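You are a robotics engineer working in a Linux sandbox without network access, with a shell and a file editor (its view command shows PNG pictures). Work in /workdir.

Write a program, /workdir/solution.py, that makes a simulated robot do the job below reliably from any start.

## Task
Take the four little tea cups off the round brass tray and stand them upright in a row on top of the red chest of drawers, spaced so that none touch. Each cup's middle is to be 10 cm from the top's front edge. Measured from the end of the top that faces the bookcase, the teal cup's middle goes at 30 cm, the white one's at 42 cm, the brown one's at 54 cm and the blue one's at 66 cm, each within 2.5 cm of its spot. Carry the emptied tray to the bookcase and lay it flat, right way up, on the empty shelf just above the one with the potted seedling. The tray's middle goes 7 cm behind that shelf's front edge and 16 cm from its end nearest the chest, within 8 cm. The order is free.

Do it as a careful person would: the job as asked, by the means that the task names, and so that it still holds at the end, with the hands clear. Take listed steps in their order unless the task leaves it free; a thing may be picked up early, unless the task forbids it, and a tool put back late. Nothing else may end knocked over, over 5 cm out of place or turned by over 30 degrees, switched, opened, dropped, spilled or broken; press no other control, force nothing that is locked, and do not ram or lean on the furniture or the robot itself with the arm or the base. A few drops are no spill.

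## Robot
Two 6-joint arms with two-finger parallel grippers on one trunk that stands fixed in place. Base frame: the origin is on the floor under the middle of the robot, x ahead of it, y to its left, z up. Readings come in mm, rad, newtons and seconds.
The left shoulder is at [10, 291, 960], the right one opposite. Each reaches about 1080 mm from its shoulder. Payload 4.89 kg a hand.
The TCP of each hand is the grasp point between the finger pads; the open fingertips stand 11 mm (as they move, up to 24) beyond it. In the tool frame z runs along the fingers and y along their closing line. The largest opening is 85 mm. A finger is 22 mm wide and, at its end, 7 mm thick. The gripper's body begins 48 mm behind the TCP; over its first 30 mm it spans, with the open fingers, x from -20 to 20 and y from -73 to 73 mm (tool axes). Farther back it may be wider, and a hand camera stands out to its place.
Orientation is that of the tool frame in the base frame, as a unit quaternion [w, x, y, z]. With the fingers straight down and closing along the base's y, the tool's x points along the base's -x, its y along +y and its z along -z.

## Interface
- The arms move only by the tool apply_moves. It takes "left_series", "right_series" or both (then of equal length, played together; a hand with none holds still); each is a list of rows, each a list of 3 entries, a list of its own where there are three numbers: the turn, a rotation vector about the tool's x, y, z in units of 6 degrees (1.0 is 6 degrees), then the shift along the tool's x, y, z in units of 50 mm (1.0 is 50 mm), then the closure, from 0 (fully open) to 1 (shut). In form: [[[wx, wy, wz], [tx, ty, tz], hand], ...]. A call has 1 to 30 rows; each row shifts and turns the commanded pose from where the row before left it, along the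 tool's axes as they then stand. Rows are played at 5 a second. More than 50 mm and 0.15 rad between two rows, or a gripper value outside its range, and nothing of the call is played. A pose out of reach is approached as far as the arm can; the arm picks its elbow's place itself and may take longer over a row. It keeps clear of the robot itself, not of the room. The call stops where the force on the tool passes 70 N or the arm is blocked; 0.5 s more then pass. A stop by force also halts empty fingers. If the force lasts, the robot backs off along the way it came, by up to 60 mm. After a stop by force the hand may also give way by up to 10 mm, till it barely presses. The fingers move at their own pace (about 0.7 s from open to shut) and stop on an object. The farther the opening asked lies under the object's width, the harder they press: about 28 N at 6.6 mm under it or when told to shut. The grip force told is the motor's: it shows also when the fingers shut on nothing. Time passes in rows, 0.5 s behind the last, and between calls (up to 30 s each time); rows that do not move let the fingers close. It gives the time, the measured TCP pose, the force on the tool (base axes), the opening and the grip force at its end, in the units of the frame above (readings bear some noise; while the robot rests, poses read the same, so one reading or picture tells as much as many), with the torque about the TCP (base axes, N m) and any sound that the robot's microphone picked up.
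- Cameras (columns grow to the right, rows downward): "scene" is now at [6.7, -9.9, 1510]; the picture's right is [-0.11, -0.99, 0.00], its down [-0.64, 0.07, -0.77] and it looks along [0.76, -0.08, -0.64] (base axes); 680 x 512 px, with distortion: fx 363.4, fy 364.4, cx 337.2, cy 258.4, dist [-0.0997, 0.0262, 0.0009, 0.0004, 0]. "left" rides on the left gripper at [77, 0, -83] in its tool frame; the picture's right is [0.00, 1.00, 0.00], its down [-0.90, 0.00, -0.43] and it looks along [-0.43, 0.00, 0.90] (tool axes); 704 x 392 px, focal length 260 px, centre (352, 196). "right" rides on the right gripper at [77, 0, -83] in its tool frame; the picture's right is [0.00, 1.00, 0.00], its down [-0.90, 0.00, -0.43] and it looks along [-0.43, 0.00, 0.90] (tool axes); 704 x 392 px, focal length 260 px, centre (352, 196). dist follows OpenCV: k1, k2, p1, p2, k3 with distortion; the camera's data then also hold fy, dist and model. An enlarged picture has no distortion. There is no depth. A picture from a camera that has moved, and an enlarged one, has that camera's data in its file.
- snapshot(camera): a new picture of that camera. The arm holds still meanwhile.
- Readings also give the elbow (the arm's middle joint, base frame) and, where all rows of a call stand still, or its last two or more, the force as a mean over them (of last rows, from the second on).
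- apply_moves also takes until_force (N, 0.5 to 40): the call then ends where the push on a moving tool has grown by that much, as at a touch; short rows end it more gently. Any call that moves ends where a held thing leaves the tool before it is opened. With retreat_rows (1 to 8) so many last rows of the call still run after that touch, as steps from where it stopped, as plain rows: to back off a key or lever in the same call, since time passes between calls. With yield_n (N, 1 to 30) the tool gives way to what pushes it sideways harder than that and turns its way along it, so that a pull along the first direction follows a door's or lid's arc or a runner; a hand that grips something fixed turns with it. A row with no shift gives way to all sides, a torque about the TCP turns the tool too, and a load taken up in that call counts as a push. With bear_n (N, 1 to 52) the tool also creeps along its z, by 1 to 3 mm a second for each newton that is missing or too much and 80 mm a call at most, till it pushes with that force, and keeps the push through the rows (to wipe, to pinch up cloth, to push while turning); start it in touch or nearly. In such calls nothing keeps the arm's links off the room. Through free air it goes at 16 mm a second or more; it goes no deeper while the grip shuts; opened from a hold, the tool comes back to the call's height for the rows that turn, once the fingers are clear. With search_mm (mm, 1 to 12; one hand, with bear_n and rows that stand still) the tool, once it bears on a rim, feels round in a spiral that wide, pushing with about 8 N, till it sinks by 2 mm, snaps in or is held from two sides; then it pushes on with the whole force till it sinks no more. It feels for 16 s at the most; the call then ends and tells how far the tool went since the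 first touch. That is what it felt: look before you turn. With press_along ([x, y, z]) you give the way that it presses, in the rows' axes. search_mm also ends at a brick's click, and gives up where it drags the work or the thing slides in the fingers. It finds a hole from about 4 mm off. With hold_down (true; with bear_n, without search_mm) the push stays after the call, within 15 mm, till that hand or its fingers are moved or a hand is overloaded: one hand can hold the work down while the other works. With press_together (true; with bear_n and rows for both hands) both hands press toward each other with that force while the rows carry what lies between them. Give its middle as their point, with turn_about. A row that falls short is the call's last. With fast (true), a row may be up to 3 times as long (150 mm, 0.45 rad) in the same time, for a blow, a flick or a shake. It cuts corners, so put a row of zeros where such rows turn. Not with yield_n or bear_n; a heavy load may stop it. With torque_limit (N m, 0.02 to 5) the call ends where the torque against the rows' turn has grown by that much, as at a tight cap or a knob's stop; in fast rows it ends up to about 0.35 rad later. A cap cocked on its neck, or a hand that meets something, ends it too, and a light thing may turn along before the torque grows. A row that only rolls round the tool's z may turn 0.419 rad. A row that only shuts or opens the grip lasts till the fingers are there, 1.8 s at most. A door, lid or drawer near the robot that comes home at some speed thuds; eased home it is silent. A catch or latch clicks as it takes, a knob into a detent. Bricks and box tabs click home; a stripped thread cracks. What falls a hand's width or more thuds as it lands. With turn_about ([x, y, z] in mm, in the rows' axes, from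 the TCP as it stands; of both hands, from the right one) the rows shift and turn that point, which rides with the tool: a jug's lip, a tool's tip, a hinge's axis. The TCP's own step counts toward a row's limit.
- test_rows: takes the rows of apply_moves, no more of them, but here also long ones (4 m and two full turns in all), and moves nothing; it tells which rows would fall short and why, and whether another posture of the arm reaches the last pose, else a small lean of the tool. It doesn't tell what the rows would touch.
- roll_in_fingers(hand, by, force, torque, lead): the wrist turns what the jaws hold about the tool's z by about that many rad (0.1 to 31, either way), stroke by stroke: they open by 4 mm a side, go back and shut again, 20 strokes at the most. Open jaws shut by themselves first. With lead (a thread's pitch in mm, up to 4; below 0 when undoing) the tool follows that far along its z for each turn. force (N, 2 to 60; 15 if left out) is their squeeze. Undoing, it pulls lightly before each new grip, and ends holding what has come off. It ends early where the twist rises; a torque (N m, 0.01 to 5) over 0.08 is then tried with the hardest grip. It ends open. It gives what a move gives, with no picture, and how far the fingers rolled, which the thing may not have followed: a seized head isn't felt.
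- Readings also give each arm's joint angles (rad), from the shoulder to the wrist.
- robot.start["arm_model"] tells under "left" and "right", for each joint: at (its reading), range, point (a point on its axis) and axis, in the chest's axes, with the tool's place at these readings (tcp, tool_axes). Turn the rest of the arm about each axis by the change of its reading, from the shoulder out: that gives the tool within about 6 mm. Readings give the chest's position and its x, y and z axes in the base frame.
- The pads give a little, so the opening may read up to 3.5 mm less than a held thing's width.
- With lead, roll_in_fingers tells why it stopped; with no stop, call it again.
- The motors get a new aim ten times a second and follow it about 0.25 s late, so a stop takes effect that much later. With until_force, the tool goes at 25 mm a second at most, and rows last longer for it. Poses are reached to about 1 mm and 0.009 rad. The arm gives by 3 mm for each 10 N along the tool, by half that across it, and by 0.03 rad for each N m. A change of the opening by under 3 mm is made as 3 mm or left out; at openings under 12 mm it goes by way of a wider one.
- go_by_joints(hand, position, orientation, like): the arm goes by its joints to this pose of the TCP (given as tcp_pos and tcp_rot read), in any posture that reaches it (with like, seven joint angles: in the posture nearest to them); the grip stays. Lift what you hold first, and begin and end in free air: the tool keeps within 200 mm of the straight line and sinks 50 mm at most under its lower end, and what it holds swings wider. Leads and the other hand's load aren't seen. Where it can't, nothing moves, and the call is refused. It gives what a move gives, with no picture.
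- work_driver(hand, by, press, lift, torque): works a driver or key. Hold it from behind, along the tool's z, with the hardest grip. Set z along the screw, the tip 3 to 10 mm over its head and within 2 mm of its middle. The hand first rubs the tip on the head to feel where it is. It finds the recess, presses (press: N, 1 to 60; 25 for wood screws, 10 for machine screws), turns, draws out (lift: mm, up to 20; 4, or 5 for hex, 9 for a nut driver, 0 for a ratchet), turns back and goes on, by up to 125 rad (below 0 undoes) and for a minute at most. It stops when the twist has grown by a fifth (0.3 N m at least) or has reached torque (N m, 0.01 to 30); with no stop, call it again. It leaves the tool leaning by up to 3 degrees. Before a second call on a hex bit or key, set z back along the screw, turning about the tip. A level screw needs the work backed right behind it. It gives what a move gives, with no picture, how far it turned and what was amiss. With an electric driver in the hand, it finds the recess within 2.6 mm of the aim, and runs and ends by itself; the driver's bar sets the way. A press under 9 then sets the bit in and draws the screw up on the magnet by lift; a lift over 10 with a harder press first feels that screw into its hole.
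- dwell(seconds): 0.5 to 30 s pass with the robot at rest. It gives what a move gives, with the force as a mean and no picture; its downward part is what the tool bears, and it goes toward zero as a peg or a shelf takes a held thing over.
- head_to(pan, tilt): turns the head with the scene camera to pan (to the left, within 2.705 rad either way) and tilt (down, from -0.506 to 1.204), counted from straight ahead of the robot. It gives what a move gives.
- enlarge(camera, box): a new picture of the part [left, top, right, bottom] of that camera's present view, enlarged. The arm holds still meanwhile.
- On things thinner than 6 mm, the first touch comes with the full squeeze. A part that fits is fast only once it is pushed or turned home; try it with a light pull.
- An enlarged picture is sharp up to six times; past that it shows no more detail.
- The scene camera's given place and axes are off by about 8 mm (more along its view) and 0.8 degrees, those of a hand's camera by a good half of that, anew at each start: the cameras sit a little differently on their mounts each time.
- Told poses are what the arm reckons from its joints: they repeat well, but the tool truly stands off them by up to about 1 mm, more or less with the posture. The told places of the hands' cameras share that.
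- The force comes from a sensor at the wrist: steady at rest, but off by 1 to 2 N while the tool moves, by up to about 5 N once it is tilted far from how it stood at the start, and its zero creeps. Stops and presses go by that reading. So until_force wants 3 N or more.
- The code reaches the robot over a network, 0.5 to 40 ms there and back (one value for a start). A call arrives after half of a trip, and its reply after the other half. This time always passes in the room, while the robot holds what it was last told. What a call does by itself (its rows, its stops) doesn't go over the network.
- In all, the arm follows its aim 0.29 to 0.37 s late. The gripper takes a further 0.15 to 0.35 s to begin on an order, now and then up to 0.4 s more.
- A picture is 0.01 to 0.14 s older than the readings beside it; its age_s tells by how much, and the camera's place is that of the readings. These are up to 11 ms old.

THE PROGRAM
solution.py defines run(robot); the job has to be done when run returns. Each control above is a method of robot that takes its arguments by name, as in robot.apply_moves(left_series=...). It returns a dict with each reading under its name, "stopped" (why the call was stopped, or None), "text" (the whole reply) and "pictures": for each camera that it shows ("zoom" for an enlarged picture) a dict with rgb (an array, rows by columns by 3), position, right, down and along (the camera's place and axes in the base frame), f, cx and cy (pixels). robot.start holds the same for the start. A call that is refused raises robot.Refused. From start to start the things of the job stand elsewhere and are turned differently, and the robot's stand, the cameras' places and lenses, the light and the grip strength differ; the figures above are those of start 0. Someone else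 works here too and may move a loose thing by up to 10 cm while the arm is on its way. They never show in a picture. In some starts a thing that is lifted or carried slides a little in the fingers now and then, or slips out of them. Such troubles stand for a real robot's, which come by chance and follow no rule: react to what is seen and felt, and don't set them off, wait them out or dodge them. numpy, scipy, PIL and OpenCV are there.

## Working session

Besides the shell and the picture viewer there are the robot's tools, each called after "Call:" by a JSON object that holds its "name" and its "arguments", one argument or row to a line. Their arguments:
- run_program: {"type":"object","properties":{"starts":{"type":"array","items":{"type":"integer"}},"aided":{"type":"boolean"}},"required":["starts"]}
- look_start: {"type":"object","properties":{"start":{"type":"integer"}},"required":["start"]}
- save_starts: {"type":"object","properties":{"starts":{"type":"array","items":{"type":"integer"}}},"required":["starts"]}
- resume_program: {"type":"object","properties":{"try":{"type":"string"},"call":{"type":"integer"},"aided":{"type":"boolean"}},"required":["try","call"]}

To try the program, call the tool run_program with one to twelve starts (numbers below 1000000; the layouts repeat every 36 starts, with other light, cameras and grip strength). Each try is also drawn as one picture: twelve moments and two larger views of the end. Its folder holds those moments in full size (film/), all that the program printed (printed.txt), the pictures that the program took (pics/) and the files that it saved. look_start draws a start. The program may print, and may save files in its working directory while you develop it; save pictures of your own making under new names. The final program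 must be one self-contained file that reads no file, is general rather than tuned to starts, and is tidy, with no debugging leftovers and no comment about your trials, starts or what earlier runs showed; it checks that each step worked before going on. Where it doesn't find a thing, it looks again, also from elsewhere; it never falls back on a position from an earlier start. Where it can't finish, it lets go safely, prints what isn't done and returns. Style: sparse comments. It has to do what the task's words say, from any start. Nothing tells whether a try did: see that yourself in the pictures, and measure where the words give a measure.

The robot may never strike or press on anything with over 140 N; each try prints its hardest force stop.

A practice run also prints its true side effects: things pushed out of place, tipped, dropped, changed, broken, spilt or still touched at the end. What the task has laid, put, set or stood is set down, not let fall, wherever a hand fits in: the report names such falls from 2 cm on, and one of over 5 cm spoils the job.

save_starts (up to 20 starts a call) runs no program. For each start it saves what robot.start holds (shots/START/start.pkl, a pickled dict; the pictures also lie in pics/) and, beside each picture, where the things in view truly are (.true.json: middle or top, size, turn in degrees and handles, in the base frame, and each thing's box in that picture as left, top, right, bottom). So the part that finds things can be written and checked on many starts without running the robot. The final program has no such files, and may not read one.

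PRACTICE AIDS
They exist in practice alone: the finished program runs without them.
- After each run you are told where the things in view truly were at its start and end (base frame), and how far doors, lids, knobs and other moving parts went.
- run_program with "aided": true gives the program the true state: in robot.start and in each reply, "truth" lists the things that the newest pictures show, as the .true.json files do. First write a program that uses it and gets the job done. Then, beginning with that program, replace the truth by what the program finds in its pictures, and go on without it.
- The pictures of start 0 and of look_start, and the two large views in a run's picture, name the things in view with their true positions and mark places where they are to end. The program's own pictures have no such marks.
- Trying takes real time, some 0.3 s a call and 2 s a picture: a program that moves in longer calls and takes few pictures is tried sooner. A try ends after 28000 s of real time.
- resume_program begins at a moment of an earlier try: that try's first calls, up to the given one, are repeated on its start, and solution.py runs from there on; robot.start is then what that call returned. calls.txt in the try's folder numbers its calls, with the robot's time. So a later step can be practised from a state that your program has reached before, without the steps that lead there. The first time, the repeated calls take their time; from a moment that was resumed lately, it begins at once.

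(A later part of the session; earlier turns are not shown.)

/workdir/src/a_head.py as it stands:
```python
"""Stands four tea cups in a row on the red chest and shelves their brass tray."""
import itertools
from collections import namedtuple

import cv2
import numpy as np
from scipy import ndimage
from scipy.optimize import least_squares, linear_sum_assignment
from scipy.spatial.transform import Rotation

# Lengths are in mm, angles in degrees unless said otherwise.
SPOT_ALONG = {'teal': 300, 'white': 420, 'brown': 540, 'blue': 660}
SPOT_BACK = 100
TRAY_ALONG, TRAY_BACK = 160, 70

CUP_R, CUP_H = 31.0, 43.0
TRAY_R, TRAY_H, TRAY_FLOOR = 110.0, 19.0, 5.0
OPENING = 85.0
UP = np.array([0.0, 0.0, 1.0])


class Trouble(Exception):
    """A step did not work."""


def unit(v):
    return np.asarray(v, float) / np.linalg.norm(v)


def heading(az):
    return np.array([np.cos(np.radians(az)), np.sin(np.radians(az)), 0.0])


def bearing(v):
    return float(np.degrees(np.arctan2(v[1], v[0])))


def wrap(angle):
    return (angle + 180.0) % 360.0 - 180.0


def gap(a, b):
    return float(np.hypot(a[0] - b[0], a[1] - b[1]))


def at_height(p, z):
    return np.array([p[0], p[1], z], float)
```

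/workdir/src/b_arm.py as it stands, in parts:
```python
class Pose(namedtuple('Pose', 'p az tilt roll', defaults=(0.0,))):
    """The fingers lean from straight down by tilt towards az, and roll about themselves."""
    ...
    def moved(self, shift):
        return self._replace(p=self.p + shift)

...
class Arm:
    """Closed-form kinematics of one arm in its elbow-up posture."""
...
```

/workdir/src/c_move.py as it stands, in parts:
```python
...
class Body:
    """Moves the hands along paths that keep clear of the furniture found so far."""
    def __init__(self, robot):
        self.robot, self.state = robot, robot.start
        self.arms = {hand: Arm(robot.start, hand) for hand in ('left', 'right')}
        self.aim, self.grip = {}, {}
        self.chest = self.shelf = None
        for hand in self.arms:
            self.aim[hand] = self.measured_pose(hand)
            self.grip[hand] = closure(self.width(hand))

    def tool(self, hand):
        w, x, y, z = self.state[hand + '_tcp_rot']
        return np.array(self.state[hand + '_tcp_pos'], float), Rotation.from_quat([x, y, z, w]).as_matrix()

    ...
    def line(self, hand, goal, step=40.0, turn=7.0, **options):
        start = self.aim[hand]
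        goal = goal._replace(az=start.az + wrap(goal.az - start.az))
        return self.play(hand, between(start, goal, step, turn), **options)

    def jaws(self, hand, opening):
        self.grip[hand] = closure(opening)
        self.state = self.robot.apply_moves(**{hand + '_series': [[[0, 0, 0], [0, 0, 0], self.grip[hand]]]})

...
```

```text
truly, parts that move: apothecary chest odds drawer slides from 0 (shut) to 230 (open) mm: 0 at the start, 0 to 0 on the way, 0 at the end; apothecary chest gifts drawer slides from 0 (shut) to 230 (open) mm: 0 at the start, 0 to 0 on the way, 0 at the end; apothecary chest keys drawer slides from 0 (shut) to 230 (open) mm: 0 at the start, 0 to 0 on the way, 0 at the end; apothecary chest tickets drawer slides from 0 (shut) to 230 (open) mm: 0 at the start, 0 to 0 on the way, 0 at the end; apothecary chest polish drawer slides from 0 (shut) to 230 (open) mm: 0 at the start, 0 to 0 on the way, 0 at the end; apothecary chest letters drawer slides from 0 (shut) to 230 (open) mm: 0 at the start, 0 to 0 on the way, 0 at the end; apothecary chest holders drawer slides from 0 (shut) to 230 (open) mm: 0 at the start, 0 to 0 on the way, 0 at the end; apothecary chest cones drawer slides from 0 (shut) to 230 (open) mm: 0 at the start, 0 to 0 on the way, 0 at the end
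k 99.3 [601.9, -157.2, 979.3] F [-1.1, -0.1, 1.8] T [0.02, 0.03, -0.02] w 40.0 0.6 stopped in row 16 (right hand): the force on the tool changed by as much as was asked; the commanded pose now lies on the row's line, as far along as the tool got 
drag 102.3 [561.1, -157.1, 982.9] F [2.3, 0.1, 2.3] T [0.03, 0.02, 0.02] w 40.0 0.1  
   T [('cup', [689, 420, 971], 0), ('cup', [688, 182, 971], 0), ('cup', [689, 300, 971], 0), ('cup', [689, 59, 971], 0), ('ray', [647, -158, 959], 0)]
in 112.7 [549.2, -158.5, 960.4] F [-1.4, -0.8, -0.2] T [0.1, -0.03, 0.05] w 40.0 0.1  
pinch 115.1 [549.6, -157.7, 960.4] F [-1.0, -0.7, -2.0] T [0.1, 0.42, 0.07] w 10.1 37.1  
lift 116.9 [547.9, -158.4, 985.3] F [-1.3, -0.8, -5.5] T [0.09, 0.41, 0.03] w 10.1 36.5  
clear [103, 109, 117, 128, 140, 153, 168, 176, 176, 176, 185, 195, 206, 218, 232, 246, 260, 257, 255, 252, 250, 247, 245, 243, 240, 228, 210, 191, 182, 173, 165, 146, 137, 127, 116, 102, 86, 70, 54]
carry 120.4 [548.3, -158.4, 1140.2] F [-1.2, -0.5, -5.4] T [0.09, 0.4, 0.01] w 10.1 37.1  
   T [('cup', [689, 420, 971], 0), ('cup', [688, 182, 971], 0), ('cup', [689, 300, 971], 0), ('cup', [689, 59, 971], 0), ('ray', [646, -156, 1143], 2)]
carry 122.7 [444.2, -208.6, 1180.4] F [-1.1, -0.4, -5.4] T [0.09, 0.4, -0.02] w 10.1 37.4  
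   T [('cup', [689, 420, 971], 0), ('cup', [688, 182, 971], 0), ('cup', [689, 300, 971], 0), ('cup', [689, 59, 971], 0), ('ray', [542, -206, 1182], 2)]
carry 125.7 [433.3, -316.1, 1180.0] F [-1.4, -0.4, -6.9] T [0.14, 0.2, 0.08] w 10.1 36.4  
   T [('cup', [689, 420, 971], 0), ('cup', [688, 182, 971], 0), ('cup', [689, 300, 971], 0), ('cup', [689, 59, 971], 0), ('ray', [526, -349, 1181], 2)]
carry 128.0 [511.0, -417.1, 1179.9] F [-1.5, -0.7, -8.1] T [0.11, 0.01, 0.17] w 10.1 36.9  
   T [('cup', [689, 420, 971], 0), ('cup', [688, 182, 971], 0), ('cup', [689, 300, 971], 0), ('cup', [689, 59, 971], 0), ('ray', [595, -468, 1182], 2)]
carry 130.1 [623.7, -449.0, 1180.2] F [-0.8, -0.2, -6.7] T [0.09, 0.24, 0.03] w 10.1 37.1  
   T [('cup', [689, 420, 971], 0), ('cup', [688, 182, 971], 0), ('cup', [689, 300, 971], 0), ('cup', [689, 59, 971], 0), ('ray', [720, -466, 1182], 2)]
set 132.4 [625.2, -449.0, 1150.1] F [-1.3, -0.5, -6.5] T [0.13, 0.25, 0.07] w 10.1 36.6  
out 134.9 [559.2, -435.4, 1173.5] F [-1.1, -0.7, -1.7] T [0.06, -0.25, 0.09] w 40.3 0.0  
   T [('cup', [689, 420, 971], 0), ('cup', [688, 182, 971], 0), ('cup', [689, 300, 971], 0), ('cup', [689, 59, 971], 0), ('ray', [722, -467, 1149], 0)]

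start 4: the program ran to its end; ended at 132 s after 96 calls; force stops 0; side effects: none; picture: runs/008_start4/film.png
truly, at the start (base frame, mm): tea cup middle [597.0, -126.0, 976.0], turned 90.0 degrees; apothecary chest top top [767.0, 200.0, 950.0], turned -90.0 degrees; tea cup middle [605.0, -200.0, 976.0], turned 90.0 degrees; tea cup middle [680.0, -105.0, 976.0], turned 90.0 degrees; tea cup middle [690.0, -190.0, 976.0], turned 90.0 degrees; offering tray middle [657.0, -170.0, 959.0], turned 90.0 degrees; bookcase fourth shelf top [792.0, -740.0, 1140.0], turned -90.0 degrees
truly, at the end (base frame, mm): tea cup middle [689.0, 369.0, 971.0], turned 89.0 degrees; apothecary chest top top [767.0, 200.0, 950.0], turned -90.0 degrees; tea cup middle [689.0, 130.0, 971.0], turned 90.0 degrees; tea cup middle [689.0, 251.0, 971.0], turned 91.0 degrees; tea cup middle [689.0, 10.0, 971.0], turned 89.0 degrees; offering tray middle [720.0, -521.0, 1149.0], turned 78.0 degrees; bookcase fourth shelf top [792.0, -740.0, 1140.0], turned -90.0 degrees; book middle [765.0, -464.0, 910.0], turned 0.0 degrees; book middle [769.0, -422.0, 920.0], turned 0.0 degrees; book middle [785.0, -507.0, 915.0], turned 0.0 degrees; book middle [766.0, -545.0, 904.0], turned 0.0 degrees; book middle [776.0, -383.0, 901.0], turned 0.0 degrees; book middle [780.0, -584.0, 896.0], turned 0.0 degrees; book middle [763.0, -667.0, 923.0], turned 0.0 degrees; book middle [768.0, -628.0, 896.0], turned 0.0 degrees; book middle [778.0, -703.0, 922.0], turned 0.0 degrees
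truly, parts that move: apothecary chest odds drawer slides from 0 (shut) to 230 (open) mm: 0 at the start, 0 to 0 on the way, 0 at the end; apothecary chest gifts drawer slides from 0 (shut) to 230 (open) mm: 0 at the start, 0 to 0 on the way, 0 at the end; apothecary chest keys drawer slides from 0 (shut) to 230 (open) mm: 0 at the start, 0 to 0 on the way, 0 at the end; apothecary chest tickets drawer slides from 0 (shut) to 230 (open) mm: 0 at the start, 0 to 0 on the way, 0 at the end; apothecary chest resins drawer slides from 0 (shut) to 230 (open) mm: 0 at the start, 0 to 0 on the way, 0 at the end; apothecary chest polish drawer slides from 0 (shut) to 230 (open) mm: 0 at the start, 0 to 0 on the way, 0 at the end; apothecary chest letters drawer slides from 0 (shut) to 230 (open) mm: 0 at the start, 0 to 0 on the way, 0 at the end; apothecary chest holders drawer slides from 0 (shut) to 230 (open) mm: 0 at the start, 0 to 0 on the way, 0 at the end
 got 
drag 101.1 [561.5, -170.0, 983.4] F [2.2, -0.5, 1.1] T [0.09, -0.03, 0.0] w 40.3 0.5  
   T [('cup', [689, 369, 971], 0), ('cup', [689, 130, 971], 0), ('cup', [689, 251, 971], 0), ('cup', [689, 10, 971], 0), ('ray', [648, -170, 959], 0)]
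in 111.5 [550.0, -169.8, 960.2] F [-0.4, -1.6, -0.4] T [0.08, -0.05, 0.17] w 40.3 0.0  
pinch 112.9 [549.9, -169.7, 959.6] F [-0.3, -1.6, 0.0] T [0.15, 0.36, 0.18] w 9.9 41.2  
lift 114.6 [549.8, -170.1, 985.0] F [0.0, -2.2, -5.6] T [0.13, 0.4, 0.24] w 9.9 41.0  
clear [102, 108, 116, 127, 139, 153, 167, 183, 199, 202, 208, 216, 225, 235, 246, 259, 272, 267, 263, 259, 255, 251, 247, 244, 240, 236, 233, 214, 195, 184, 173, 164, 156, 146, 137, 127, 116, 102, 86, 70, 54]
carry 117.1 [549.7, -169.9, 1141.1] F [-0.5, -1.9, -6.3] T [0.11, 0.28, 0.2] w 9.9 41.5  
   T [('cup', [689, 369, 971], 0), ('cup', [689, 130, 971], 0), ('cup', [689, 251, 971], 0), ('cup', [689, 10, 971], 0), ('ray', [647, -170, 1144], 2)]
carry 119.4 [444.6, -221.3, 1180.2] F [0.2, -1.3, -5.1] T [0.1, 0.51, 0.11] w 9.9 41.0  
   T [('cup', [689, 369, 971], 0), ('cup', [689, 130, 971], 0), ('cup', [689, 251, 971], 0), ('cup', [689, 10, 971], 0), ('ray', [542, -222, 1183], 2)]
carry 121.7 [434.2, -328.7, 1179.8] F [-0.9, -1.8, -4.9] T [0.3, 0.45, 0.22] w 9.9 41.4  
   T [('cup', [689, 369, 971], 0), ('cup', [689, 130, 971], 0), ('cup', [689, 251, 971], 0), ('cup', [689, 10, 971], 0), ('ray', [525, -364, 1182], 2)]
carry 124.0 [486.9, -444.9, 1181.1] F [-0.5, -2.2, -4.6] T [0.46, 0.46, 0.23] w 9.9 40.8  
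   T [('cup', [689, 369, 971], 0), ('cup', [689, 130, 971], 0), ('cup', [689, 251, 971], 0), ('cup', [689, 10, 971], 0), ('ray', [566, -503, 1184], 2)]
carry 126.3 [607.2, -495.3, 1179.7] F [-0.2, -2.2, -4.6] T [0.26, 0.49, 0.23] w 9.9 40.9  
   T [('cup', [689, 369, 971], 0), ('cup', [689, 130, 971], 0), ('cup', [689, 251, 971], 0), ('cup', [689, 10, 971], 0), ('ray', [701, -521, 1182], 2)]
carry 127.2 [623.9, -499.5, 1180.2] F [-0.7, -2.2, -5.4] T [0.23, 0.4, 0.25] w 9.9 40.8  
   T [('cup', [689, 369, 971], 0), ('cup', [689, 130, 971], 0), ('cup', [689, 251, 971], 0), ('cup', [689, 10, 971], 0), ('ray', [719, -520, 1183], 2)]
set 129.5 [624.7, -499.8, 1149.8] F [-0.4, -2.7, -4.8] T [0.25, 0.49, 0.33] w 9.9 41.0  
out 131.8 [559.6, -486.3, 1173.2] F [0.4, -2.1, -0.6] T [0.12, -0.01, 0.18] w 40.3 0.2  
   T [('cup', [689, 369, 971], 0), ('cup', [689, 130, 971], 0), ('cup', [689, 251, 971], 0), ('cup', [689, 10, 971], 0), ('ray', [720, -521, 1149], 0)]

start 5: the program ran to its end; ended at 131 s after 94 calls; force stops 0; side effects: none; picture: runs/008_start5/film.png
truly, at the start (base frame, mm): tea cup middle [739.0, -63.0, 976.0], turned -75.0 degrees; apothecary chest top top [767.0, 350.0, 950.0], turned -90.0 degrees; tea cup middle [712.0, 7.0, 976.0], turned -75.0 degrees; tea cup middle [664.0, -105.0, 976.0], turned -75.0 degrees; tea cup middle [633.0, -25.0, 976.0], turned -75.0 degrees; offering tray middle [669.0, -36.0, 959.0], turned -75.0 degrees; bookcase fourth shelf top [792.0, -590.0, 1140.0], turned -90.0 degrees
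truly, at the end (base frame, mm): tea cup middle [689.0, 281.0, 971.0], turned -84.0 degrees; apothecary chest top top [767.0, 350.0, 950.0], turned -90.0 degrees; tea cup middle [690.0, 401.0, 971.0], turned -80.0 degrees; tea cup middle [689.0, 161.0, 971.0], turned -75.0 degrees; tea cup middle [687.0, 521.0, 971.0], turned -79.0 degrees; offering tray middle [719.0, -375.0, 1149.0], turned -89.0 degrees; bookcase fourth shelf top [792.0, -590.0, 1140.0], turned -90.0 degrees; book middle [764.0, -315.0, 910.0], turned 0.0 degrees; book middle [768.0, -273.0, 920.0], turned 0.0 degrees; book middle [785.0, -357.0, 915.0], turned 0.0 degrees; book middle [766.0, -395.0, 904.0], turned 0.0 degrees; book middle [775.0, -234.0, 901.0], turned 0.0 degrees; book middle [779.0, -434.0, 896.0], turned 0.0 degrees; book middle [763.0, -517.0, 923.0], turned 0.0 degrees; book middle [768.0, -478.0, 896.0], turned 0.0 degrees; book middle [778.0, -553.0, 922.0], turned 0.0 degrees
truly, parts that move: apothecary chest odds drawer slides from 0 (shut) to 230 (open) mm: 0 at the start, 0 to 0 on the way, 0 at the end; apothecary chest gifts drawer slides from 0 (shut) to 230 (open) mm: 0 at the start, 0 to 0 on the way, 0 at the end; apothecary chest keys drawer slides from 0 (shut) to 230 (open) mm: 0 at the start, 0 to 0 on the way, 0 at the end; apothecary chest tickets drawer slides from 0 (shut) to 230 (open) mm: 0 at the start, 0 to 0 on the way, 0 at the end; apothecary chest polish drawer slides from 0 (shut) to 230 (open) mm: 0 at the start, 0 to 0 on the way, 0 at the end; apothecary chest letters drawer slides from 0 (shut) to 230 (open) mm: 0 at the start, 0 to 0 on the way, 0 at the end; apothecary chest holders drawer slides from 0 (shut) to 230 (open) mm: 0 at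 the start, 0 to 0 on the way, 0 at the end; apothecary chest cones drawer slides from 0 (shut) to 230 (open) mm: 0 at the start, 0 to 0 on the way, 0 at the end
, 959], 0)]
hook 98.5 [599.5, -36.7, 979.1] F [0.2, 0.3, 1.2] T [-0.06, 0.0, 0.02] w 39.9 0.2 stopped in row 16 (right hand): the force on the tool changed by as much as was asked; the commanded pose now lies on the row's line, as far along as the tool got 
drag 101.4 [561.3, -36.5, 982.7] F [2.7, 0.1, 2.4] T [-0.03, -0.1, 0.0] w 39.9 0.2  
   T [('cup', [689, 281, 971], 0), ('cup', [690, 401, 971], 0), ('cup', [689, 161, 971], 0), ('cup', [687, 521, 971], 0), ('ray', [648, -34, 959], 0)]
in 111.7 [550.7, -34.6, 960.4] F [0.5, 0.4, 2.3] T [-0.09, 0.26, -0.07] w 39.9 0.1  
pinch 113.1 [551.0, -34.3, 960.1] F [1.4, 1.9, 3.2] T [-0.43, 0.53, -0.08] w 9.2 37.4  
lift 114.8 [549.2, -34.8, 984.6] F [0.5, 0.4, -3.9] T [-0.09, 0.58, -0.08] w 9.2 37.0  
clear [102, 108, 116, 127, 139, 153, 167, 183, 192, 192, 199, 207, 217, 228, 240, 253, 267, 261, 257, 254, 252, 252, 251, 250, 249, 247, 237, 226, 214, 205, 197, 189, 171, 153, 134, 116, 102, 86, 70, 54]
carry 117.3 [549.6, -34.1, 1140.8] F [0.4, 1.5, -4.1] T [-0.15, 0.55, -0.24] w 9.2 37.4  
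   T [('cup', [689, 281, 971], 0), ('cup', [690, 401, 971], 0), ('cup', [689, 161, 971], 0), ('cup', [687, 521, 971], 0), ('ray', [647, -34, 1144], 3)]
carry 119.6 [444.0, -84.6, 1179.9] F [0.5, 1.2, -3.1] T [-0.12, 0.69, -0.18] w 9.2 37.6  
   T [('cup', [689, 281, 971], 0), ('cup', [690, 401, 971], 0), ('cup', [689, 161, 971], 0), ('cup', [687, 521, 971], 0), ('ray', [541, -86, 1183], 3)]
carry 121.9 [428.1, -215.8, 1180.3] F [0.6, 1.4, -3.3] T [-0.02, 0.66, -0.23] w 9.2 37.9  
   T [('cup', [689, 281, 971], 0), ('cup', [690, 401, 971], 0), ('cup', [689, 161, 971], 0), ('cup', [687, 521, 971], 0), ('ray', [524, -232, 1183], 3)]
carry 124.2 [485.5, -329.5, 1180.3] F [1.7, 0.8, -2.1] T [0.28, 0.78, -0.19] w 9.2 37.3  
   T [('cup', [689, 281, 971], 0), ('cup', [690, 401, 971], 0), ('cup', [689, 161, 971], 0), ('cup', [687, 521, 971], 0), ('ray', [572, -374, 1182], 2)]
carry 126.6 [624.3, -350.3, 1178.8] F [0.8, 0.5, -3.1] T [0.1, 0.7, -0.09] w 9.2 37.6  
   T [('cup', [689, 281, 971], 0), ('cup', [690, 401, 971], 0), ('cup', [689, 161, 971], 0), ('cup', [687, 521, 971], 0), ('ray', [719, -376, 1181], 2)]
set 128.9 [624.0, -349.5, 1150.3] F [2.0, 1.0, -3.2] T [0.07, 0.73, -0.19] w 9.2 37.0  
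out 131.4 [559.8, -335.6, 1174.3] F [1.4, 0.7, 1.8] T [-0.05, 0.26, -0.15] w 39.6 0.0  
   T [('cup', [689, 281, 971], 0), ('cup', [690, 401, 971], 0), ('cup', [689, 161, 971], 0), ('cup', [687, 521, 971], 0), ('ray', [719, -375, 1149], 0)]

start 6: the program ran to its end; ended at 170 s after 111 calls; force stops 0; side effects: cup tipped; cup doesn't lie flat; picture: runs/008_start6/film.png
truly, at the start (base frame, mm): tea cup middle [755.0, -215.0, 976.0], turned -158.0 degrees; apothecary chest top top [867.0, 250.0, 950.0], turned -90.0 degrees; tea cup middle [820.0, -179.0, 976.0], turned -157.0 degrees; tea cup middle [703.0, -146.0, 976.0], turned -157.0 degrees; tea cup middle [778.0, -104.0, 976.0], turned -157.0 degrees; offering tray middle [772.0, -142.0, 959.0], turned -157.0 degrees; bookcase fourth shelf top [892.0, -690.0, 1140.0], turned -90.0 degrees
truly, at the end (base frame, mm): tea cup middle [787.0, 180.0, 971.0], turned -178.0 degrees; apothecary chest top top [867.0, 250.0, 950.0], turned -90.0 degrees; tea cup middle [869.0, -489.0, 1170.0], turned 161.0 degrees; tea cup middle [789.0, 299.0, 971.0], turned -167.0 degrees; tea cup middle [789.0, 420.0, 971.0], turned -173.0 degrees; offering tray middle [820.0, -469.0, 1149.0], turned -171.0 degrees; bookcase fourth shelf top [892.0, -690.0, 1140.0], turned -90.0 degrees; book middle [864.0, -415.0, 910.0], turned 0.0 degrees; book middle [868.0, -373.0, 920.0], turned 0.0 degrees; book middle [885.0, -457.0, 915.0], turned 0.0 degrees; book middle [866.0, -495.0, 904.0], turned 0.0 degrees; book middle [875.0, -334.0, 901.0], turned 0.0 degrees; book middle [879.0, -534.0, 896.0], turned 0.0 degrees; book middle [863.0, -617.0, 923.0], turned 0.0 degrees; book middle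 [868.0, -578.0, 896.0], turned 0.0 degrees; book middle [878.0, -653.0, 922.0], turned 0.0 degrees
truly, parts that move: apothecary chest odds drawer slides from 0 (shut) to 230 (open) mm: 0 at the start, 0 to 0 on the way, 0 at the end; apothecary chest gifts drawer slides from 0 (shut) to 230 (open) mm: 0 at the start, 0 to 0 on the way, 0 at the end; apothecary chest keys drawer slides from 0 (shut) to 230 (open) mm: 0 at the start, 0 to 0 on the way, 0 at the end; apothecary chest tickets drawer slides from 0 (shut) to 230 (open) mm: 0 at the start, 0 to 0 on the way, 0 at the end; apothecary chest polish drawer slides from 0 (shut) to 230 (open) mm: 0 at the start, 0 to 0 on the way, 0 at the end; apothecary chest holders drawer slides from 0 (shut) to 230 (open) mm: 0 at the start, 0 to 0 on the way, 0 at the end; apothecary chest letters drawer slides from 0 (shut) to 230 (open) mm: 0 at the start, 0 to 0 on the way, 0 at the end; apothecary chest cones drawer slides from 0 (shut) to 230 (open) mm: 0 at the start, 0 to 0 on the way, 0 at the end
1.5, -0.9, 0.2] T [0.18, -0.17, 0.04] w 40.1 0.2 stopped in row 16 (right hand): the force on the tool changed by as much as was asked; the commanded pose now lies on the row's line, as far along as the tool got 
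drag 141.1 [661.1, -142.8, 983.2] F [1.4, -2.1, 1.1] T [0.22, -0.18, 0.02] w 40.1 0.0  
   T [('cup', [787, 180, 971], 0), ('cup', [799, -151, 980], 63), ('cup', [789, 299, 971], 0), ('cup', [789, 420, 971], 0), ('ray', [747, -143, 959], 0)]
in 151.2 [648.9, -143.3, 960.2] F [-4.5, -4.7, -2.1] T [0.36, -0.59, 0.57] w 40.1 0.1  
pinch 152.6 [648.9, -143.3, 959.7] F [-4.1, -4.3, -1.9] T [0.32, -0.13, 0.52] w 9.9 40.0  
lift 154.2 [648.9, -143.5, 985.0] F [-4.3, -4.6, -7.4] T [0.36, 0.01, 0.53] w 9.9 40.6  
clear [103, 109, 117, 128, 140, 153, 168, 183, 186, 186, 194, 203, 213, 225, 237, 250, 264, 261, 258, 255, 252, 249, 245, 243, 240, 236, 228, 217, 207, 198, 189, 181, 163, 145, 127, 116, 102, 86, 70, 54]
carry 156.8 [647.4, -143.3, 1140.8] F [-4.1, -5.2, -7.4] T [0.37, 0.01, 0.59] w 9.9 39.7  
   T [('cup', [787, 180, 971], 0), ('cup', [797, -152, 1165], 62), ('cup', [789, 299, 971], 0), ('cup', [789, 420, 971], 0), ('ray', [745, -143, 1143], 2)]
carry 159.0 [544.3, -195.2, 1179.9] F [-4.3, -4.7, -7.4] T [0.35, 0.01, 0.55] w 9.9 40.1  
   T [('cup', [787, 180, 971], 0), ('cup', [694, -203, 1203], 62), ('cup', [789, 299, 971], 0), ('cup', [789, 420, 971], 0), ('ray', [642, -195, 1181], 2)]
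carry 161.2 [534.2, -297.5, 1179.7] F [-4.4, -3.5, -7.7] T [0.39, -0.06, 0.57] w 9.9 40.3  
   T [('cup', [787, 180, 971], 0), ('cup', [670, -360, 1202], 61), ('cup', [789, 299, 971], 0), ('cup', [789, 420, 971], 0), ('ray', [625, -332, 1181], 2)]
carry 163.5 [587.4, -425.6, 1180.9] F [-3.9, -3.1, -7.7] T [0.37, -0.05, 0.49] w 9.9 40.3  
   T [('cup', [787, 180, 971], 0), ('cup', [716, -501, 1203], 61), ('cup', [789, 299, 971], 0), ('cup', [789, 420, 971], 0), ('ray', [674, -469, 1182], 2)]
carry 165.7 [724.4, -449.2, 1179.0] F [-4.2, -4.3, -7.5] T [0.39, -0.04, 0.58] w 9.9 39.9  
   T [('cup', [787, 180, 971], 0), ('cup', [869, -490, 1200], 61), ('cup', [789, 299, 971], 0), ('cup', [789, 420, 971], 0), ('ray', [820, -469, 1179], 1)]
set 167.9 [724.4, -449.7, 1150.9] F [-4.0, -4.4, -3.9] T [0.12, -0.12, 0.56] w 9.9 40.4  
out 170.4 [660.6, -435.7, 1172.8] F [-4.1, -4.5, -2.2] T [0.28, -0.57, 0.6] w 40.5 0.1  
   T [('cup', [787, 180, 971], 0), ('cup', [869, -489, 1170], 63), ('cup', [789, 299, 971], 0), ('cup', [789, 420, 971], 0), ('ray', [820, -469, 1149], 0)]

start 7: the program ran to its end; ended at 143 s after 95 calls; force stops 0; side effects: none; picture: runs/008_start7/film.png
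truly, at the start (base frame, mm): tea cup middle [725.0, -146.0, 976.0], turned 169.0 degrees; apothecary chest top top [867.0, 300.0, 950.0], turned -90.0 degrees; tea cup middle [799.0, -151.0, 976.0], turned 170.0 degrees; tea cup middle [719.0, -60.0, 976.0], turned 170.0 degrees; tea cup middle [805.0, -65.0, 976.0], turned 170.0 degrees; offering tray middle [779.0, -94.0, 959.0], turned 170.0 degrees; bookcase fourth shelf top [892.0, -640.0, 1140.0], turned -90.0 degrees
truly, at the end (base frame, mm): tea cup middle [789.0, 229.0, 971.0], turned 169.0 degrees; apothecary chest top top [867.0, 300.0, 950.0], turned -90.0 degrees; tea cup middle [788.0, 110.0, 971.0], turned 167.0 degrees; tea cup middle [790.0, 470.0, 971.0], turned 170.0 degrees; tea cup middle [788.0, 349.0, 971.0], turned 170.0 degrees; offering tray middle [820.0, -419.0, 1149.0], turned 157.0 degrees; bookcase fourth shelf top [892.0, -640.0, 1140.0], turned -90.0 degrees; book middle [864.0, -365.0, 910.0], turned 0.0 degrees; book middle [868.0, -323.0, 920.0], turned 0.0 degrees; book middle [885.0, -407.0, 915.0], turned 0.0 degrees; book middle [866.0, -445.0, 904.0], turned 0.0 degrees; book middle [875.0, -284.0, 901.0], turned 0.0 degrees; book middle [879.0, -484.0, 896.0], turned 0.0 degrees; book middle [863.0, -567.0, 923.0], turned 0.0 degrees; book middle [868.0, -528.0, 896.0], turned 0.0 degrees; book middle [878.0, -603.0, 922.0], turned 0.0 degrees
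truly, parts that move: apothecary chest odds drawer slides from 0 (shut) to 230 (open) mm: 0 at the start, 0 to 0 on the way, 0 at the end; apothecary chest gifts drawer slides from 0 (shut) to 230 (open) mm: 0 at the start, 0 to 0 on the way, 0 at the end; apothecary chest keys drawer slides from 0 (shut) to 230 (open) mm: 0 at the start, 0 to 0 on the way, 0 at the end; apothecary chest tickets drawer slides from 0 (shut) to 230 (open) mm: 0 at the start, 0 to 0 on the way, 0 at the end; apothecary chest polish drawer slides from 0 (shut) to 230 (open) mm: 0 at the start, 0 to 0 on the way, 0 at the end; apothecary chest letters drawer slides from 0 (shut) to 230 (open) mm: 0 at the start, 0 to 0 on the way, 0 at the end; apothecary chest holders drawer slides from 0 (shut) to 230 (open) mm: 0 at the start, 0 to 0 on the way, 0 at the end; apothecary chest cones drawer slides from 0 (shut) to 230 (open) mm: 0 at the start, 0 to 0 on the way, 0 at the end
ok 107.8 [708.9, -94.1, 979.4] F [-1.0, -0.5, 1.5] T [0.06, -0.07, 0.02] w 40.4 0.0 stopped in row 16 (right hand): the force on the tool changed by as much as was asked; the commanded pose now lies on the row's line, as far along as the tool got 
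drag 111.2 [660.3, -94.2, 982.7] F [2.7, 0.6, 2.5] T [0.04, -0.04, 0.03] w 40.4 0.6  
   T [('cup', [789, 229, 971], 0), ('cup', [788, 110, 971], 0), ('cup', [790, 470, 971], 0), ('cup', [788, 349, 971], 0), ('ray', [747, -94, 959], 0)]
in 122.1 [649.7, -94.4, 960.2] F [0.0, 0.8, -1.0] T [-0.12, -0.21, -0.06] w 40.4 0.2  
pinch 123.6 [649.8, -94.4, 959.7] F [-0.1, 0.8, -1.1] T [-0.12, 0.11, 0.02] w 9.2 22.1  
lift 125.3 [649.0, -94.0, 984.7] F [0.2, 1.2, -5.8] T [-0.14, 0.28, -0.11] w 9.2 22.5  
clear [103, 109, 117, 128, 140, 153, 168, 183, 185, 185, 193, 202, 213, 224, 237, 250, 264, 259, 257, 254, 252, 250, 247, 245, 243, 240, 231, 223, 214, 205, 197, 189, 171, 153, 134, 116, 102, 86, 70, 54]
carry 127.8 [647.8, -94.5, 1141.5] F [0.0, 0.8, -7.2] T [-0.13, 0.08, -0.06] w 9.2 22.3  
   T [('cup', [789, 229, 971], 0), ('cup', [788, 110, 971], 0), ('cup', [790, 470, 971], 0), ('cup', [788, 349, 971], 0), ('ray', [745, -94, 1142], 1)]
carry 130.9 [544.2, -145.7, 1179.5] F [0.3, 1.0, -6.8] T [-0.11, 0.18, -0.08] w 9.2 22.5  
   T [('cup', [789, 229, 971], 0), ('cup', [788, 110, 971], 0), ('cup', [790, 470, 971], 0), ('cup', [788, 349, 971], 0), ('ray', [641, -145, 1181], 1)]
carry 133.3 [532.2, -253.2, 1180.4] F [1.5, 1.3, -6.7] T [-0.04, 0.25, -0.17] w 9.2 22.3  
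   T [('cup', [789, 229, 971], 0), ('cup', [788, 110, 971], 0), ('cup', [790, 470, 971], 0), ('cup', [788, 349, 971], 0), ('ray', [625, -282, 1181], 1)]
carry 135.5 [585.7, -380.0, 1180.9] F [1.0, 0.3, -5.3] T [0.11, 0.37, -0.01] w 9.2 22.5  
   T [('cup', [789, 229, 971], 0), ('cup', [788, 110, 971], 0), ('cup', [790, 470, 971], 0), ('cup', [788, 349, 971], 0), ('ray', [675, -419, 1182], 1)]
carry 137.9 [724.3, -398.9, 1179.4] F [-0.4, 0.4, -5.9] T [-0.01, 0.23, 0.02] w 9.2 22.4  
   T [('cup', [789, 229, 971], 0), ('cup', [788, 110, 971], 0), ('cup', [790, 470, 971], 0), ('cup', [788, 349, 971], 0), ('ray', [819, -418, 1180], 1)]
set 140.1 [724.9, -399.3, 1149.9] F [0.9, 0.2, -5.1] T [0.02, 0.42, 0.01] w 9.2 22.8  
out 142.6 [659.9, -386.0, 1173.9] F [1.5, -0.2, -1.5] T [-0.09, -0.22, 0.04] w 40.0 0.0  
   T [('cup', [789, 229, 971], 0), ('cup', [788, 110, 971], 0), ('cup', [790, 470, 971], 0), ('cup', [788, 349, 971], 0), ('ray', [820, -419, 1149], 0)]

start 8: the program ran to its end; ended at 137 s after 96 calls; force stops 0; side effects: none; picture: runs/008_start8/film.png
truly, at the start (base frame, mm): tea cup middle [596.0, -26.0, 976.0], turned 90.0 degrees; apothecary chest top top [767.0, 300.0, 950.0], turned -90.0 degrees; tea cup middle [605.0, -100.0, 976.0], turned 90.0 degrees; tea cup middle [680.0, -5.0, 976.0], turned 90.0 degrees; tea cup middle [690.0, -90.0, 976.0], turned 90.0 degrees; offering tray middle [657.0, -70.0, 959.0], turned 90.0 degrees; bookcase fourth shelf top [792.0, -640.0, 1140.0], turned -90.0 degrees
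truly, at the end (base frame, mm): tea cup middle [688.0, 469.0, 971.0], turned 89.0 degrees; apothecary chest top top [767.0, 300.0, 950.0], turned -90.0 degrees; tea cup middle [690.0, 230.0, 971.0], turned 100.0 degrees; tea cup middle [689.0, 350.0, 971.0], turned 90.0 degrees; tea cup middle [689.0, 110.0, 971.0], turned 90.0 degrees; offering tray middle [720.0, -421.0, 1149.0], turned 76.0 degrees; bookcase fourth shelf top [792.0, -640.0, 1140.0], turned -90.0 degrees; book middle [764.0, -364.0, 910.0], turned 0.0 degrees; book middle [768.0, -322.0, 920.0], turned 0.0 degrees; book middle [785.0, -407.0, 915.0], turned 0.0 degrees; book middle [766.0, -445.0, 904.0], turned 0.0 degrees; book middle [776.0, -283.0, 901.0], turned 0.0 degrees; book middle [779.0, -484.0, 896.0], turned 0.0 degrees; book middle [763.0, -567.0, 923.0], turned 0.0 degrees; book middle [768.0, -528.0, 896.0], turned 0.0 degrees; book middle [778.0, -603.0, 922.0], turned 0.0 degrees
truly, parts that move: apothecary chest odds drawer slides from 0 (shut) to 230 (open) mm: 0 at the start, 0 to 0 on the way, 0 at the end; apothecary chest gifts drawer slides from 0 (shut) to 230 (open) mm: 0 at the start, 0 to 0 on the way, 0 at the end; apothecary chest keys drawer slides from 0 (shut) to 230 (open) mm: 0 at the start, 0 to 0 on the way, 0 at the end; apothecary chest tickets drawer slides from 0 (shut) to 230 (open) mm: 0 at the start, 0 to 0 on the way, 0 at the end; apothecary chest resins drawer slides from 0 (shut) to 230 (open) mm: 0 at the start, 0 to 0 on the way, 0 at the end; apothecary chest polish drawer slides from 0 (shut) to 230 (open) mm: 0 at the start, 0 to 0 on the way, 0 at the end; apothecary chest letters drawer slides from 0 (shut) to 230 (open) mm: 0 at the start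, 0 to 0 on the way, 0 at the end; apothecary chest holders drawer slides from 0 (shut) to 230 (open) mm: 0 at the start, 0 to 0 on the way, 0 at the end
g 103.1 [561.2, -70.4, 984.3] F [1.5, -0.5, 2.9] T [0.01, -0.09, 0.03] w 40.0 0.2  
   T [('cup', [688, 469, 971], 0), ('cup', [690, 230, 971], 0), ('cup', [689, 350, 971], 0), ('cup', [689, 110, 971], 0), ('ray', [648, -71, 959], 0)]
in 113.5 [549.9, -71.3, 960.4] F [-1.3, -0.4, -0.7] T [-0.01, -0.13, 0.05] w 40.0 0.1  
pinch 115.0 [550.0, -71.2, 959.9] F [-0.7, 0.4, -0.2] T [-0.16, 0.31, 0.08] w 9.9 36.4  
lift 116.8 [549.5, -71.4, 985.3] F [-1.2, -0.5, -5.6] T [-0.01, 0.35, 0.06] w 9.9 36.2  
clear [102, 108, 116, 127, 139, 153, 167, 183, 199, 201, 207, 215, 224, 235, 246, 258, 271, 265, 260, 256, 254, 252, 251, 249, 247, 245, 243, 231, 217, 199, 190, 181, 173, 155, 137, 127, 116, 102, 86, 70, 54]
carry 119.4 [549.1, -70.9, 1140.7] F [-1.0, -0.4, -5.8] T [0.0, 0.35, 0.05] w 9.9 36.5  
   T [('cup', [688, 469, 971], 0), ('cup', [690, 230, 971], 0), ('cup', [689, 350, 971], 0), ('cup', [689, 110, 971], 0), ('ray', [647, -72, 1142], 2)]
carry 122.6 [445.7, -122.0, 1180.7] F [-0.9, -0.7, -5.4] T [0.01, 0.41, 0.09] w 9.9 36.2  
   T [('cup', [688, 469, 971], 0), ('cup', [690, 230, 971], 0), ('cup', [689, 350, 971], 0), ('cup', [689, 110, 971], 0), ('ray', [544, -123, 1182], 2)]
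carry 125.0 [429.2, -242.8, 1179.9] F [-1.0, -0.4, -5.2] T [0.09, 0.44, 0.1] w 9.9 35.3  
   T [('cup', [688, 469, 971], 0), ('cup', [690, 230, 971], 0), ('cup', [689, 350, 971], 0), ('cup', [689, 110, 971], 0), ('ray', [525, -264, 1181], 2)]
carry 127.3 [482.1, -354.6, 1180.7] F [-0.5, 0.4, -5.1] T [0.16, 0.44, 0.01] w 9.9 36.3  
   T [('cup', [688, 469, 971], 0), ('cup', [690, 230, 971], 0), ('cup', [689, 350, 971], 0), ('cup', [689, 110, 971], 0), ('ray', [567, -404, 1182], 2)]
carry 129.6 [607.4, -394.7, 1179.3] F [-1.6, -0.9, -5.2] T [0.1, 0.38, 0.18] w 9.9 36.5  
   T [('cup', [688, 469, 971], 0), ('cup', [690, 230, 971], 0), ('cup', [689, 350, 971], 0), ('cup', [689, 110, 971], 0), ('ray', [702, -421, 1180], 1)]
carry 131.6 [623.7, -399.5, 1179.0] F [-0.4, -0.6, -5.0] T [0.08, 0.49, 0.1] w 9.9 36.0  
   T [('cup', [688, 469, 971], 0), ('cup', [690, 230, 971], 0), ('cup', [689, 350, 971], 0), ('cup', [689, 110, 971], 0), ('ray', [719, -421, 1180], 2)]
set 134.2 [624.2, -400.1, 1150.5] F [-0.7, -0.5, -4.9] T [0.04, 0.42, 0.11] w 9.9 35.9  
out 136.8 [560.0, -385.0, 1173.5] F [-0.6, -0.7, -0.2] T [-0.02, -0.01, 0.11] w 40.5 0.0  
   T [('cup', [688, 469, 971], 0), ('cup', [690, 230, 971], 0), ('cup', [689, 350, 971], 0), ('cup', [689, 110, 971], 0), ('ray', [720, -421, 1149], 0)]
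```

```bash
cd /workdir; grep -n -E "MOVED|LOST" runs/008_*/printed.txt | cut -c1-250; grep -n -B8 -A6 "LOST" runs/008_start6/printed.txt | sed 's/ T \[[-0-9., ]*\]//' | cut -c1-210 | head -60
```

```text
runs/008_start2/printed.txt:24:LOST stopped in row 4 (left hand): the held thing left the tool; the commanded pose is now the measured one
runs/008_start6/printed.txt:24:LOST stopped in row 4 (left hand): the held thing left the tool; the commanded pose is now the measured one
runs/008_start6/printed.txt:33:LOST stopped in row 4 (left hand): the held thing left the tool; the commanded pose is now the measured one
16-   T [('cup', [755, -215, 976], 0), ('cup', [820, -179, 976], 0), ('cup', [790, 299, 1031], 1), ('cup', [789, 420, 971], 0), ('ray', [772, -142, 959], 0)]
17-set 60.6 [788.8, 298.5, 989.2] F [0.5, -0.6, 1.6] w 57.1 31.8  
18-white ('left', Pose(p=array([ 822.82431261, -179.49800251,  993.90423978]), az=170, tilt=-35, roll=0.0), Pose(p=array([791.69492772, 179.01912653, 988.90423978]), az=160, tilt=-35, roll=0.0), 11.515251863731
19-   T [('cup', [755, -215, 976], 0), ('cup', [820, -179, 976], 0), ('cup', [789, 299, 971], 0), ('cup', [789, 420, 971], 0), ('ray', [772, -142, 959], 0)]
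20-down 72.1 [823.3, -178.9, 993.7] F [-0.1, -1.2, 0.6] w 76.5 0.1  
21-shut 74.1 [823.3, -178.8, 994.0] F [-0.2, -1.0, 0.5] w 59.8 39.8  
22-lift 75.4 [822.1, -179.5, 1049.6] F [-0.4, -1.5, -0.3] w 48.3 0.0 stopped in row 4 (left hand): the held thing left the tool; the commanded pose is now the measured one 
23-   T [('cup', [755, -215, 976], 0), ('cup', [818, -182, 978], 8), ('cup', [789, 299, 971], 0), ('cup', [789, 420, 971], 0), ('ray', [772, -142, 959], 0)]
24:LOST stopped in row 4 (left hand): the held thing left the tool; the commanded pose is now the measured one
25-dwell 77.9 [822.1, -179.5, 1049.7] F [-0.1, -1.5, -0.5] w 48.3 0.1  
26-   T [('cup', [755, -215, 976], 0), ('cup', [819, -178, 976], 0), ('cup', [789, 299, 971], 0), ('cup', [789, 420, 971], 0), ('ray', [772, -142, 959], 0)]
27-white ('left', Pose(p=array([ 821.82431261, -178.49800251,  993.90423978]), az=170, tilt=-35, roll=0.0), Pose(p=array([791.69492772, 179.01912653, 988.90423978]), az=160, tilt=-35, roll=0.0), 10.567637670507
28-   T [('cup', [755, -215, 976], 0), ('cup', [819, -178, 976], 0), ('cup', [789, 299, 971], 0), ('cup', [789, 420, 971], 0), ('ray', [772, -142, 959], 0)]
29-down 86.0 [822.2, -179.1, 994.0] F [-0.1, -1.2, -0.2] w 76.5 0.0  
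30-shut 88.1 [822.1, -179.1, 994.3] F [-0.2, -1.4, -0.1] w 58.8 40.0  
31-lift 89.4 [822.2, -179.2, 1049.3] F [0.4, -1.2, -0.6] w 47.3 0.1 stopped in row 4 (left hand): the held thing left the tool; the commanded pose is now the measured one 
32-   T [('cup', [755, -215, 976], 0), ('cup', [823, -156, 981], 48), ('cup', [789, 299, 971], 0), ('cup', [789, 420, 971], 0), ('ray', [772, -142, 959], 0)]
33:LOST stopped in row 4 (left hand): the held thing left the tool; the commanded pose is now the measured one
34-dwell 92.0 [822.3, -179.2, 1049.1] F [0.2, -1.2, -0.8] w 50.3 0.1  
35-   T [('cup', [755, -215, 976], 0), ('cup', [824, -149, 980], 63), ('cup', [789, 299, 971], 0), ('cup', [789, 420, 971], 0), ('ray', [772, -142, 959], 0)]
36-white ('left', Pose(p=array([ 757.69492772, -215.98087347,  993.90423978]), az=160, tilt=-35, roll=0.0), Pose(p=array([791.48365882, 178.56605891, 988.90423978]), az=150, tilt=-35, roll=0.0), 99.0, 39.636511
37-   T [('cup', [755, -215, 976], 0), ('cup', [824, -149, 980], 63), ('cup', [789, 299, 971], 0), ('cup', [789, 420, 971], 0), ('ray', [772, -142, 959], 0)]
38-down 99.9 [757.7, -216.1, 994.9] F [0.2, -1.1, 0.3] w 76.5 0.1  
39-shut 101.3 [757.5, -216.2, 995.0] F [0.2, -1.2, 0.3] w 61.2 38.6  
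```

```bash
cd /workdir; sed -n 17,31p runs/008_start2/printed.txt | sed 's/ T \[[-0-9., ]*\]//' | cut -c1-170; for s in 1 2 3 4 5 6 7 8; do echo -n "$s: "; grep -E "^(shut|lift|carry|set)" runs/008_start$s/printed.txt | head -16 | sed -E 's/^([a-z]).* w ([0-9.]+) ([0-9.]+).*/\1\2/' | tr '\n' ' '; grep -m1 shut runs/008_start$s/printed.txt | sed -E 's/.* w ([0-9.]+) ([0-9.]+).*/ F\2/'; done; ls runs/008_start6/pics/*left.png | xargs -n1 basename | tr '\n' ' '
```

```text
set 42.2 [740.1, 249.0, 989.0] F [-0.9, -1.0, 1.8] w 61.2 30.0  
white ('left', Pose(p=array([ 660.79634798, -218.66821529,  993.109262  ]), az=-40, tilt=12, roll=0.0), Pose(p=array([739.79634798, 129.33178471, 988.109262  ]), az=-40, 
   T [('cup', [660, -218, 976], 0), ('cup', [734, -225, 976], 0), ('cup', [739, 371, 971], 0), ('cup', [740, 250, 971], 0), ('ray', [716, -168, 959], 0)]
down 52.0 [661.2, -219.1, 993.0] F [-0.9, -1.1, 0.5] w 76.2 0.0  
shut 54.1 [661.2, -219.1, 993.3] F [-1.0, -1.1, 0.7] w 58.5 30.0  
lift 55.8 [661.6, -218.0, 1047.1] F [-0.2, -0.2, 0.2] w 47.3 0.0 stopped in row 4 (left hand): the held thing left the tool; the commanded pose is now the measured one 
   T [('cup', [662, -214, 977], 3), ('cup', [734, -225, 976], 0), ('cup', [739, 371, 971], 0), ('cup', [740, 250, 971], 0), ('ray', [716, -168, 959], 0)]
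LOST stopped in row 4 (left hand): the held thing left the tool; the commanded pose is now the measured one
dwell 58.4 [661.6, -218.0, 1047.1] F [-0.2, -0.6, 0.1] w 50.0 0.1  
   T [('cup', [660, -212, 976], 0), ('cup', [734, -225, 976], 0), ('cup', [739, 371, 971], 0), ('cup', [740, 250, 971], 0), ('ray', [716, -168, 959], 0)]
white ('left', Pose(p=array([ 660.79634798, -212.66821529,  993.109262  ]), az=-40, tilt=12, roll=0.0), Pose(p=array([739.79634798, 129.33178471, 988.109262  ]), az=-40, 
   T [('cup', [660, -212, 976], 0), ('cup', [734, -225, 976], 0), ('cup', [739, 371, 971], 0), ('cup', [740, 250, 971], 0), ('ray', [716, -168, 959], 0)]
down 66.6 [659.7, -213.1, 993.6] F [-0.6, -0.5, 0.9] w 76.2 0.2  
shut 68.5 [659.7, -213.0, 993.8] F [-0.7, -0.7, 0.6] w 57.5 24.0  
lift 69.9 [661.7, -213.1, 1047.8] F [-0.5, -0.5, 0.3] w 57.5 23.7  
1: s61.6 l61.6 c61.6 s61.6 s60.8 l60.8 c60.8 s60.8 s61.6 l61.6 c61.6 s61.6 s61.2 l61.2 c61.2 s61.2  F20.5
2: s60.9 l60.9 c59.5 s59.5 s61.2 l61.2 c61.2 s61.2 s58.5 l47.3 s57.5 l57.5 c56.8 s56.8 s60.9 l60.9  F28.6
3: s59.0 l59.0 c59.0 s59.0 s61.6 l61.6 c61.6 s61.6 s57.6 l57.6 c56.5 s56.5 s61.2 l61.2 c61.2 s61.2  F37.5
4: s59.2 l59.2 c59.2 s59.2 s61.1 l61.1 c61.1 s61.1 s61.4 l61.4 c61.4 s61.4 s57.6 l57.6 c57.6 s57.6  F41.0
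5: s61.7 l61.7 c61.1 s61.1 s60.4 l60.4 c59.1 s59.1 s60.4 l60.4 c58.1 s58.1 s60.4 l60.4 c60.4 s60.4  F36.0
6: s59.8 l59.8 c58.5 s58.5 s59.8 l59.8 c57.1 s57.1 s59.8 l48.3 s58.8 l47.3 s61.2 l61.5 c59.8 s59.8  F33.0
7: s61.2 l61.2 c61.2 s61.2 s61.2 l61.2 c61.2 s61.2 s59.2 l59.2 c59.2 s59.2 s58.8 l58.8 c58.8 s58.4  F22.0
8: s59.2 l59.2 c59.2 s59.2 s61.2 l61.2 c61.2 s61.2 s61.6 l61.6 c61.6 s61.6 s61.6 l61.6 c61.6 s61.6  F29.5
000_left.png 003_left.png 006_left.png 008_left.png 017_left.png 024_left.png 026_left.png 030_left.png 033_left.png 038_left.png 045_left.png 047_left.png 049_left.png 052_left.png 055_left.png 058_left.png 062_left.png 064_left.png 067_left.png 070_left.png 073_left.png 077_left.png 079_left.png 082_left.png 090_left.png 097_left.png 099_left.png 
```

```bash
cd /workdir; awk '$2>69 && $2<80' runs/008_start6/calls.txt; cat > src/exp.py <<'E'

def run(robot):
    b = Body(robot)
    hand='left'
    b.aim[hand] = Pose(b.tool(hand)[0], 170, -35)
    def show(tag):
        th = robot.snapshot(camera=hand)['truth']
        s=b.state
        t=min((t for t in th if t['name']=='tea cup'), key=lambda t: gap(t['centre'], b.tool(hand)[0]))
        print(tag, s['time_s'], s[hand+'_tcp_pos'], s[hand+'_gripper_width'], s[hand+'_finger_force'], t['centre'], t['tilt'], (s['stopped'] or '')[:60])
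    show('start')
    b.jaws(hand, 50); show('shut')
    for i in range(7):
        b.line(hand, b.aim[hand].moved(8*UP)); show('up')
E
cat > mk.sh <<'E'
cd /workdir/src; cat "$@" > ../solution.py
E
sh mk.sh a_head.py b_arm.py c_move.py exp.py; python3 - <<'E'
s=open('/workdir/solution.py').read()
s=s.replace("Arm(robot.start, hand)","Arm(__import__('pickle').load(open('/workdir/shots/6/start.pkl','rb')), hand)")
open('/workdir/solution.py','w').write(s)
E
```

```text
41 72.1 s apply_moves
42 72.1 s snapshot
43 74.1 s apply_moves
44 75.4 s apply_moves
45 75.4 s snapshot
46 77.9 s dwell
47 77.9 s snapshot
48 79.3 s apply_moves
```

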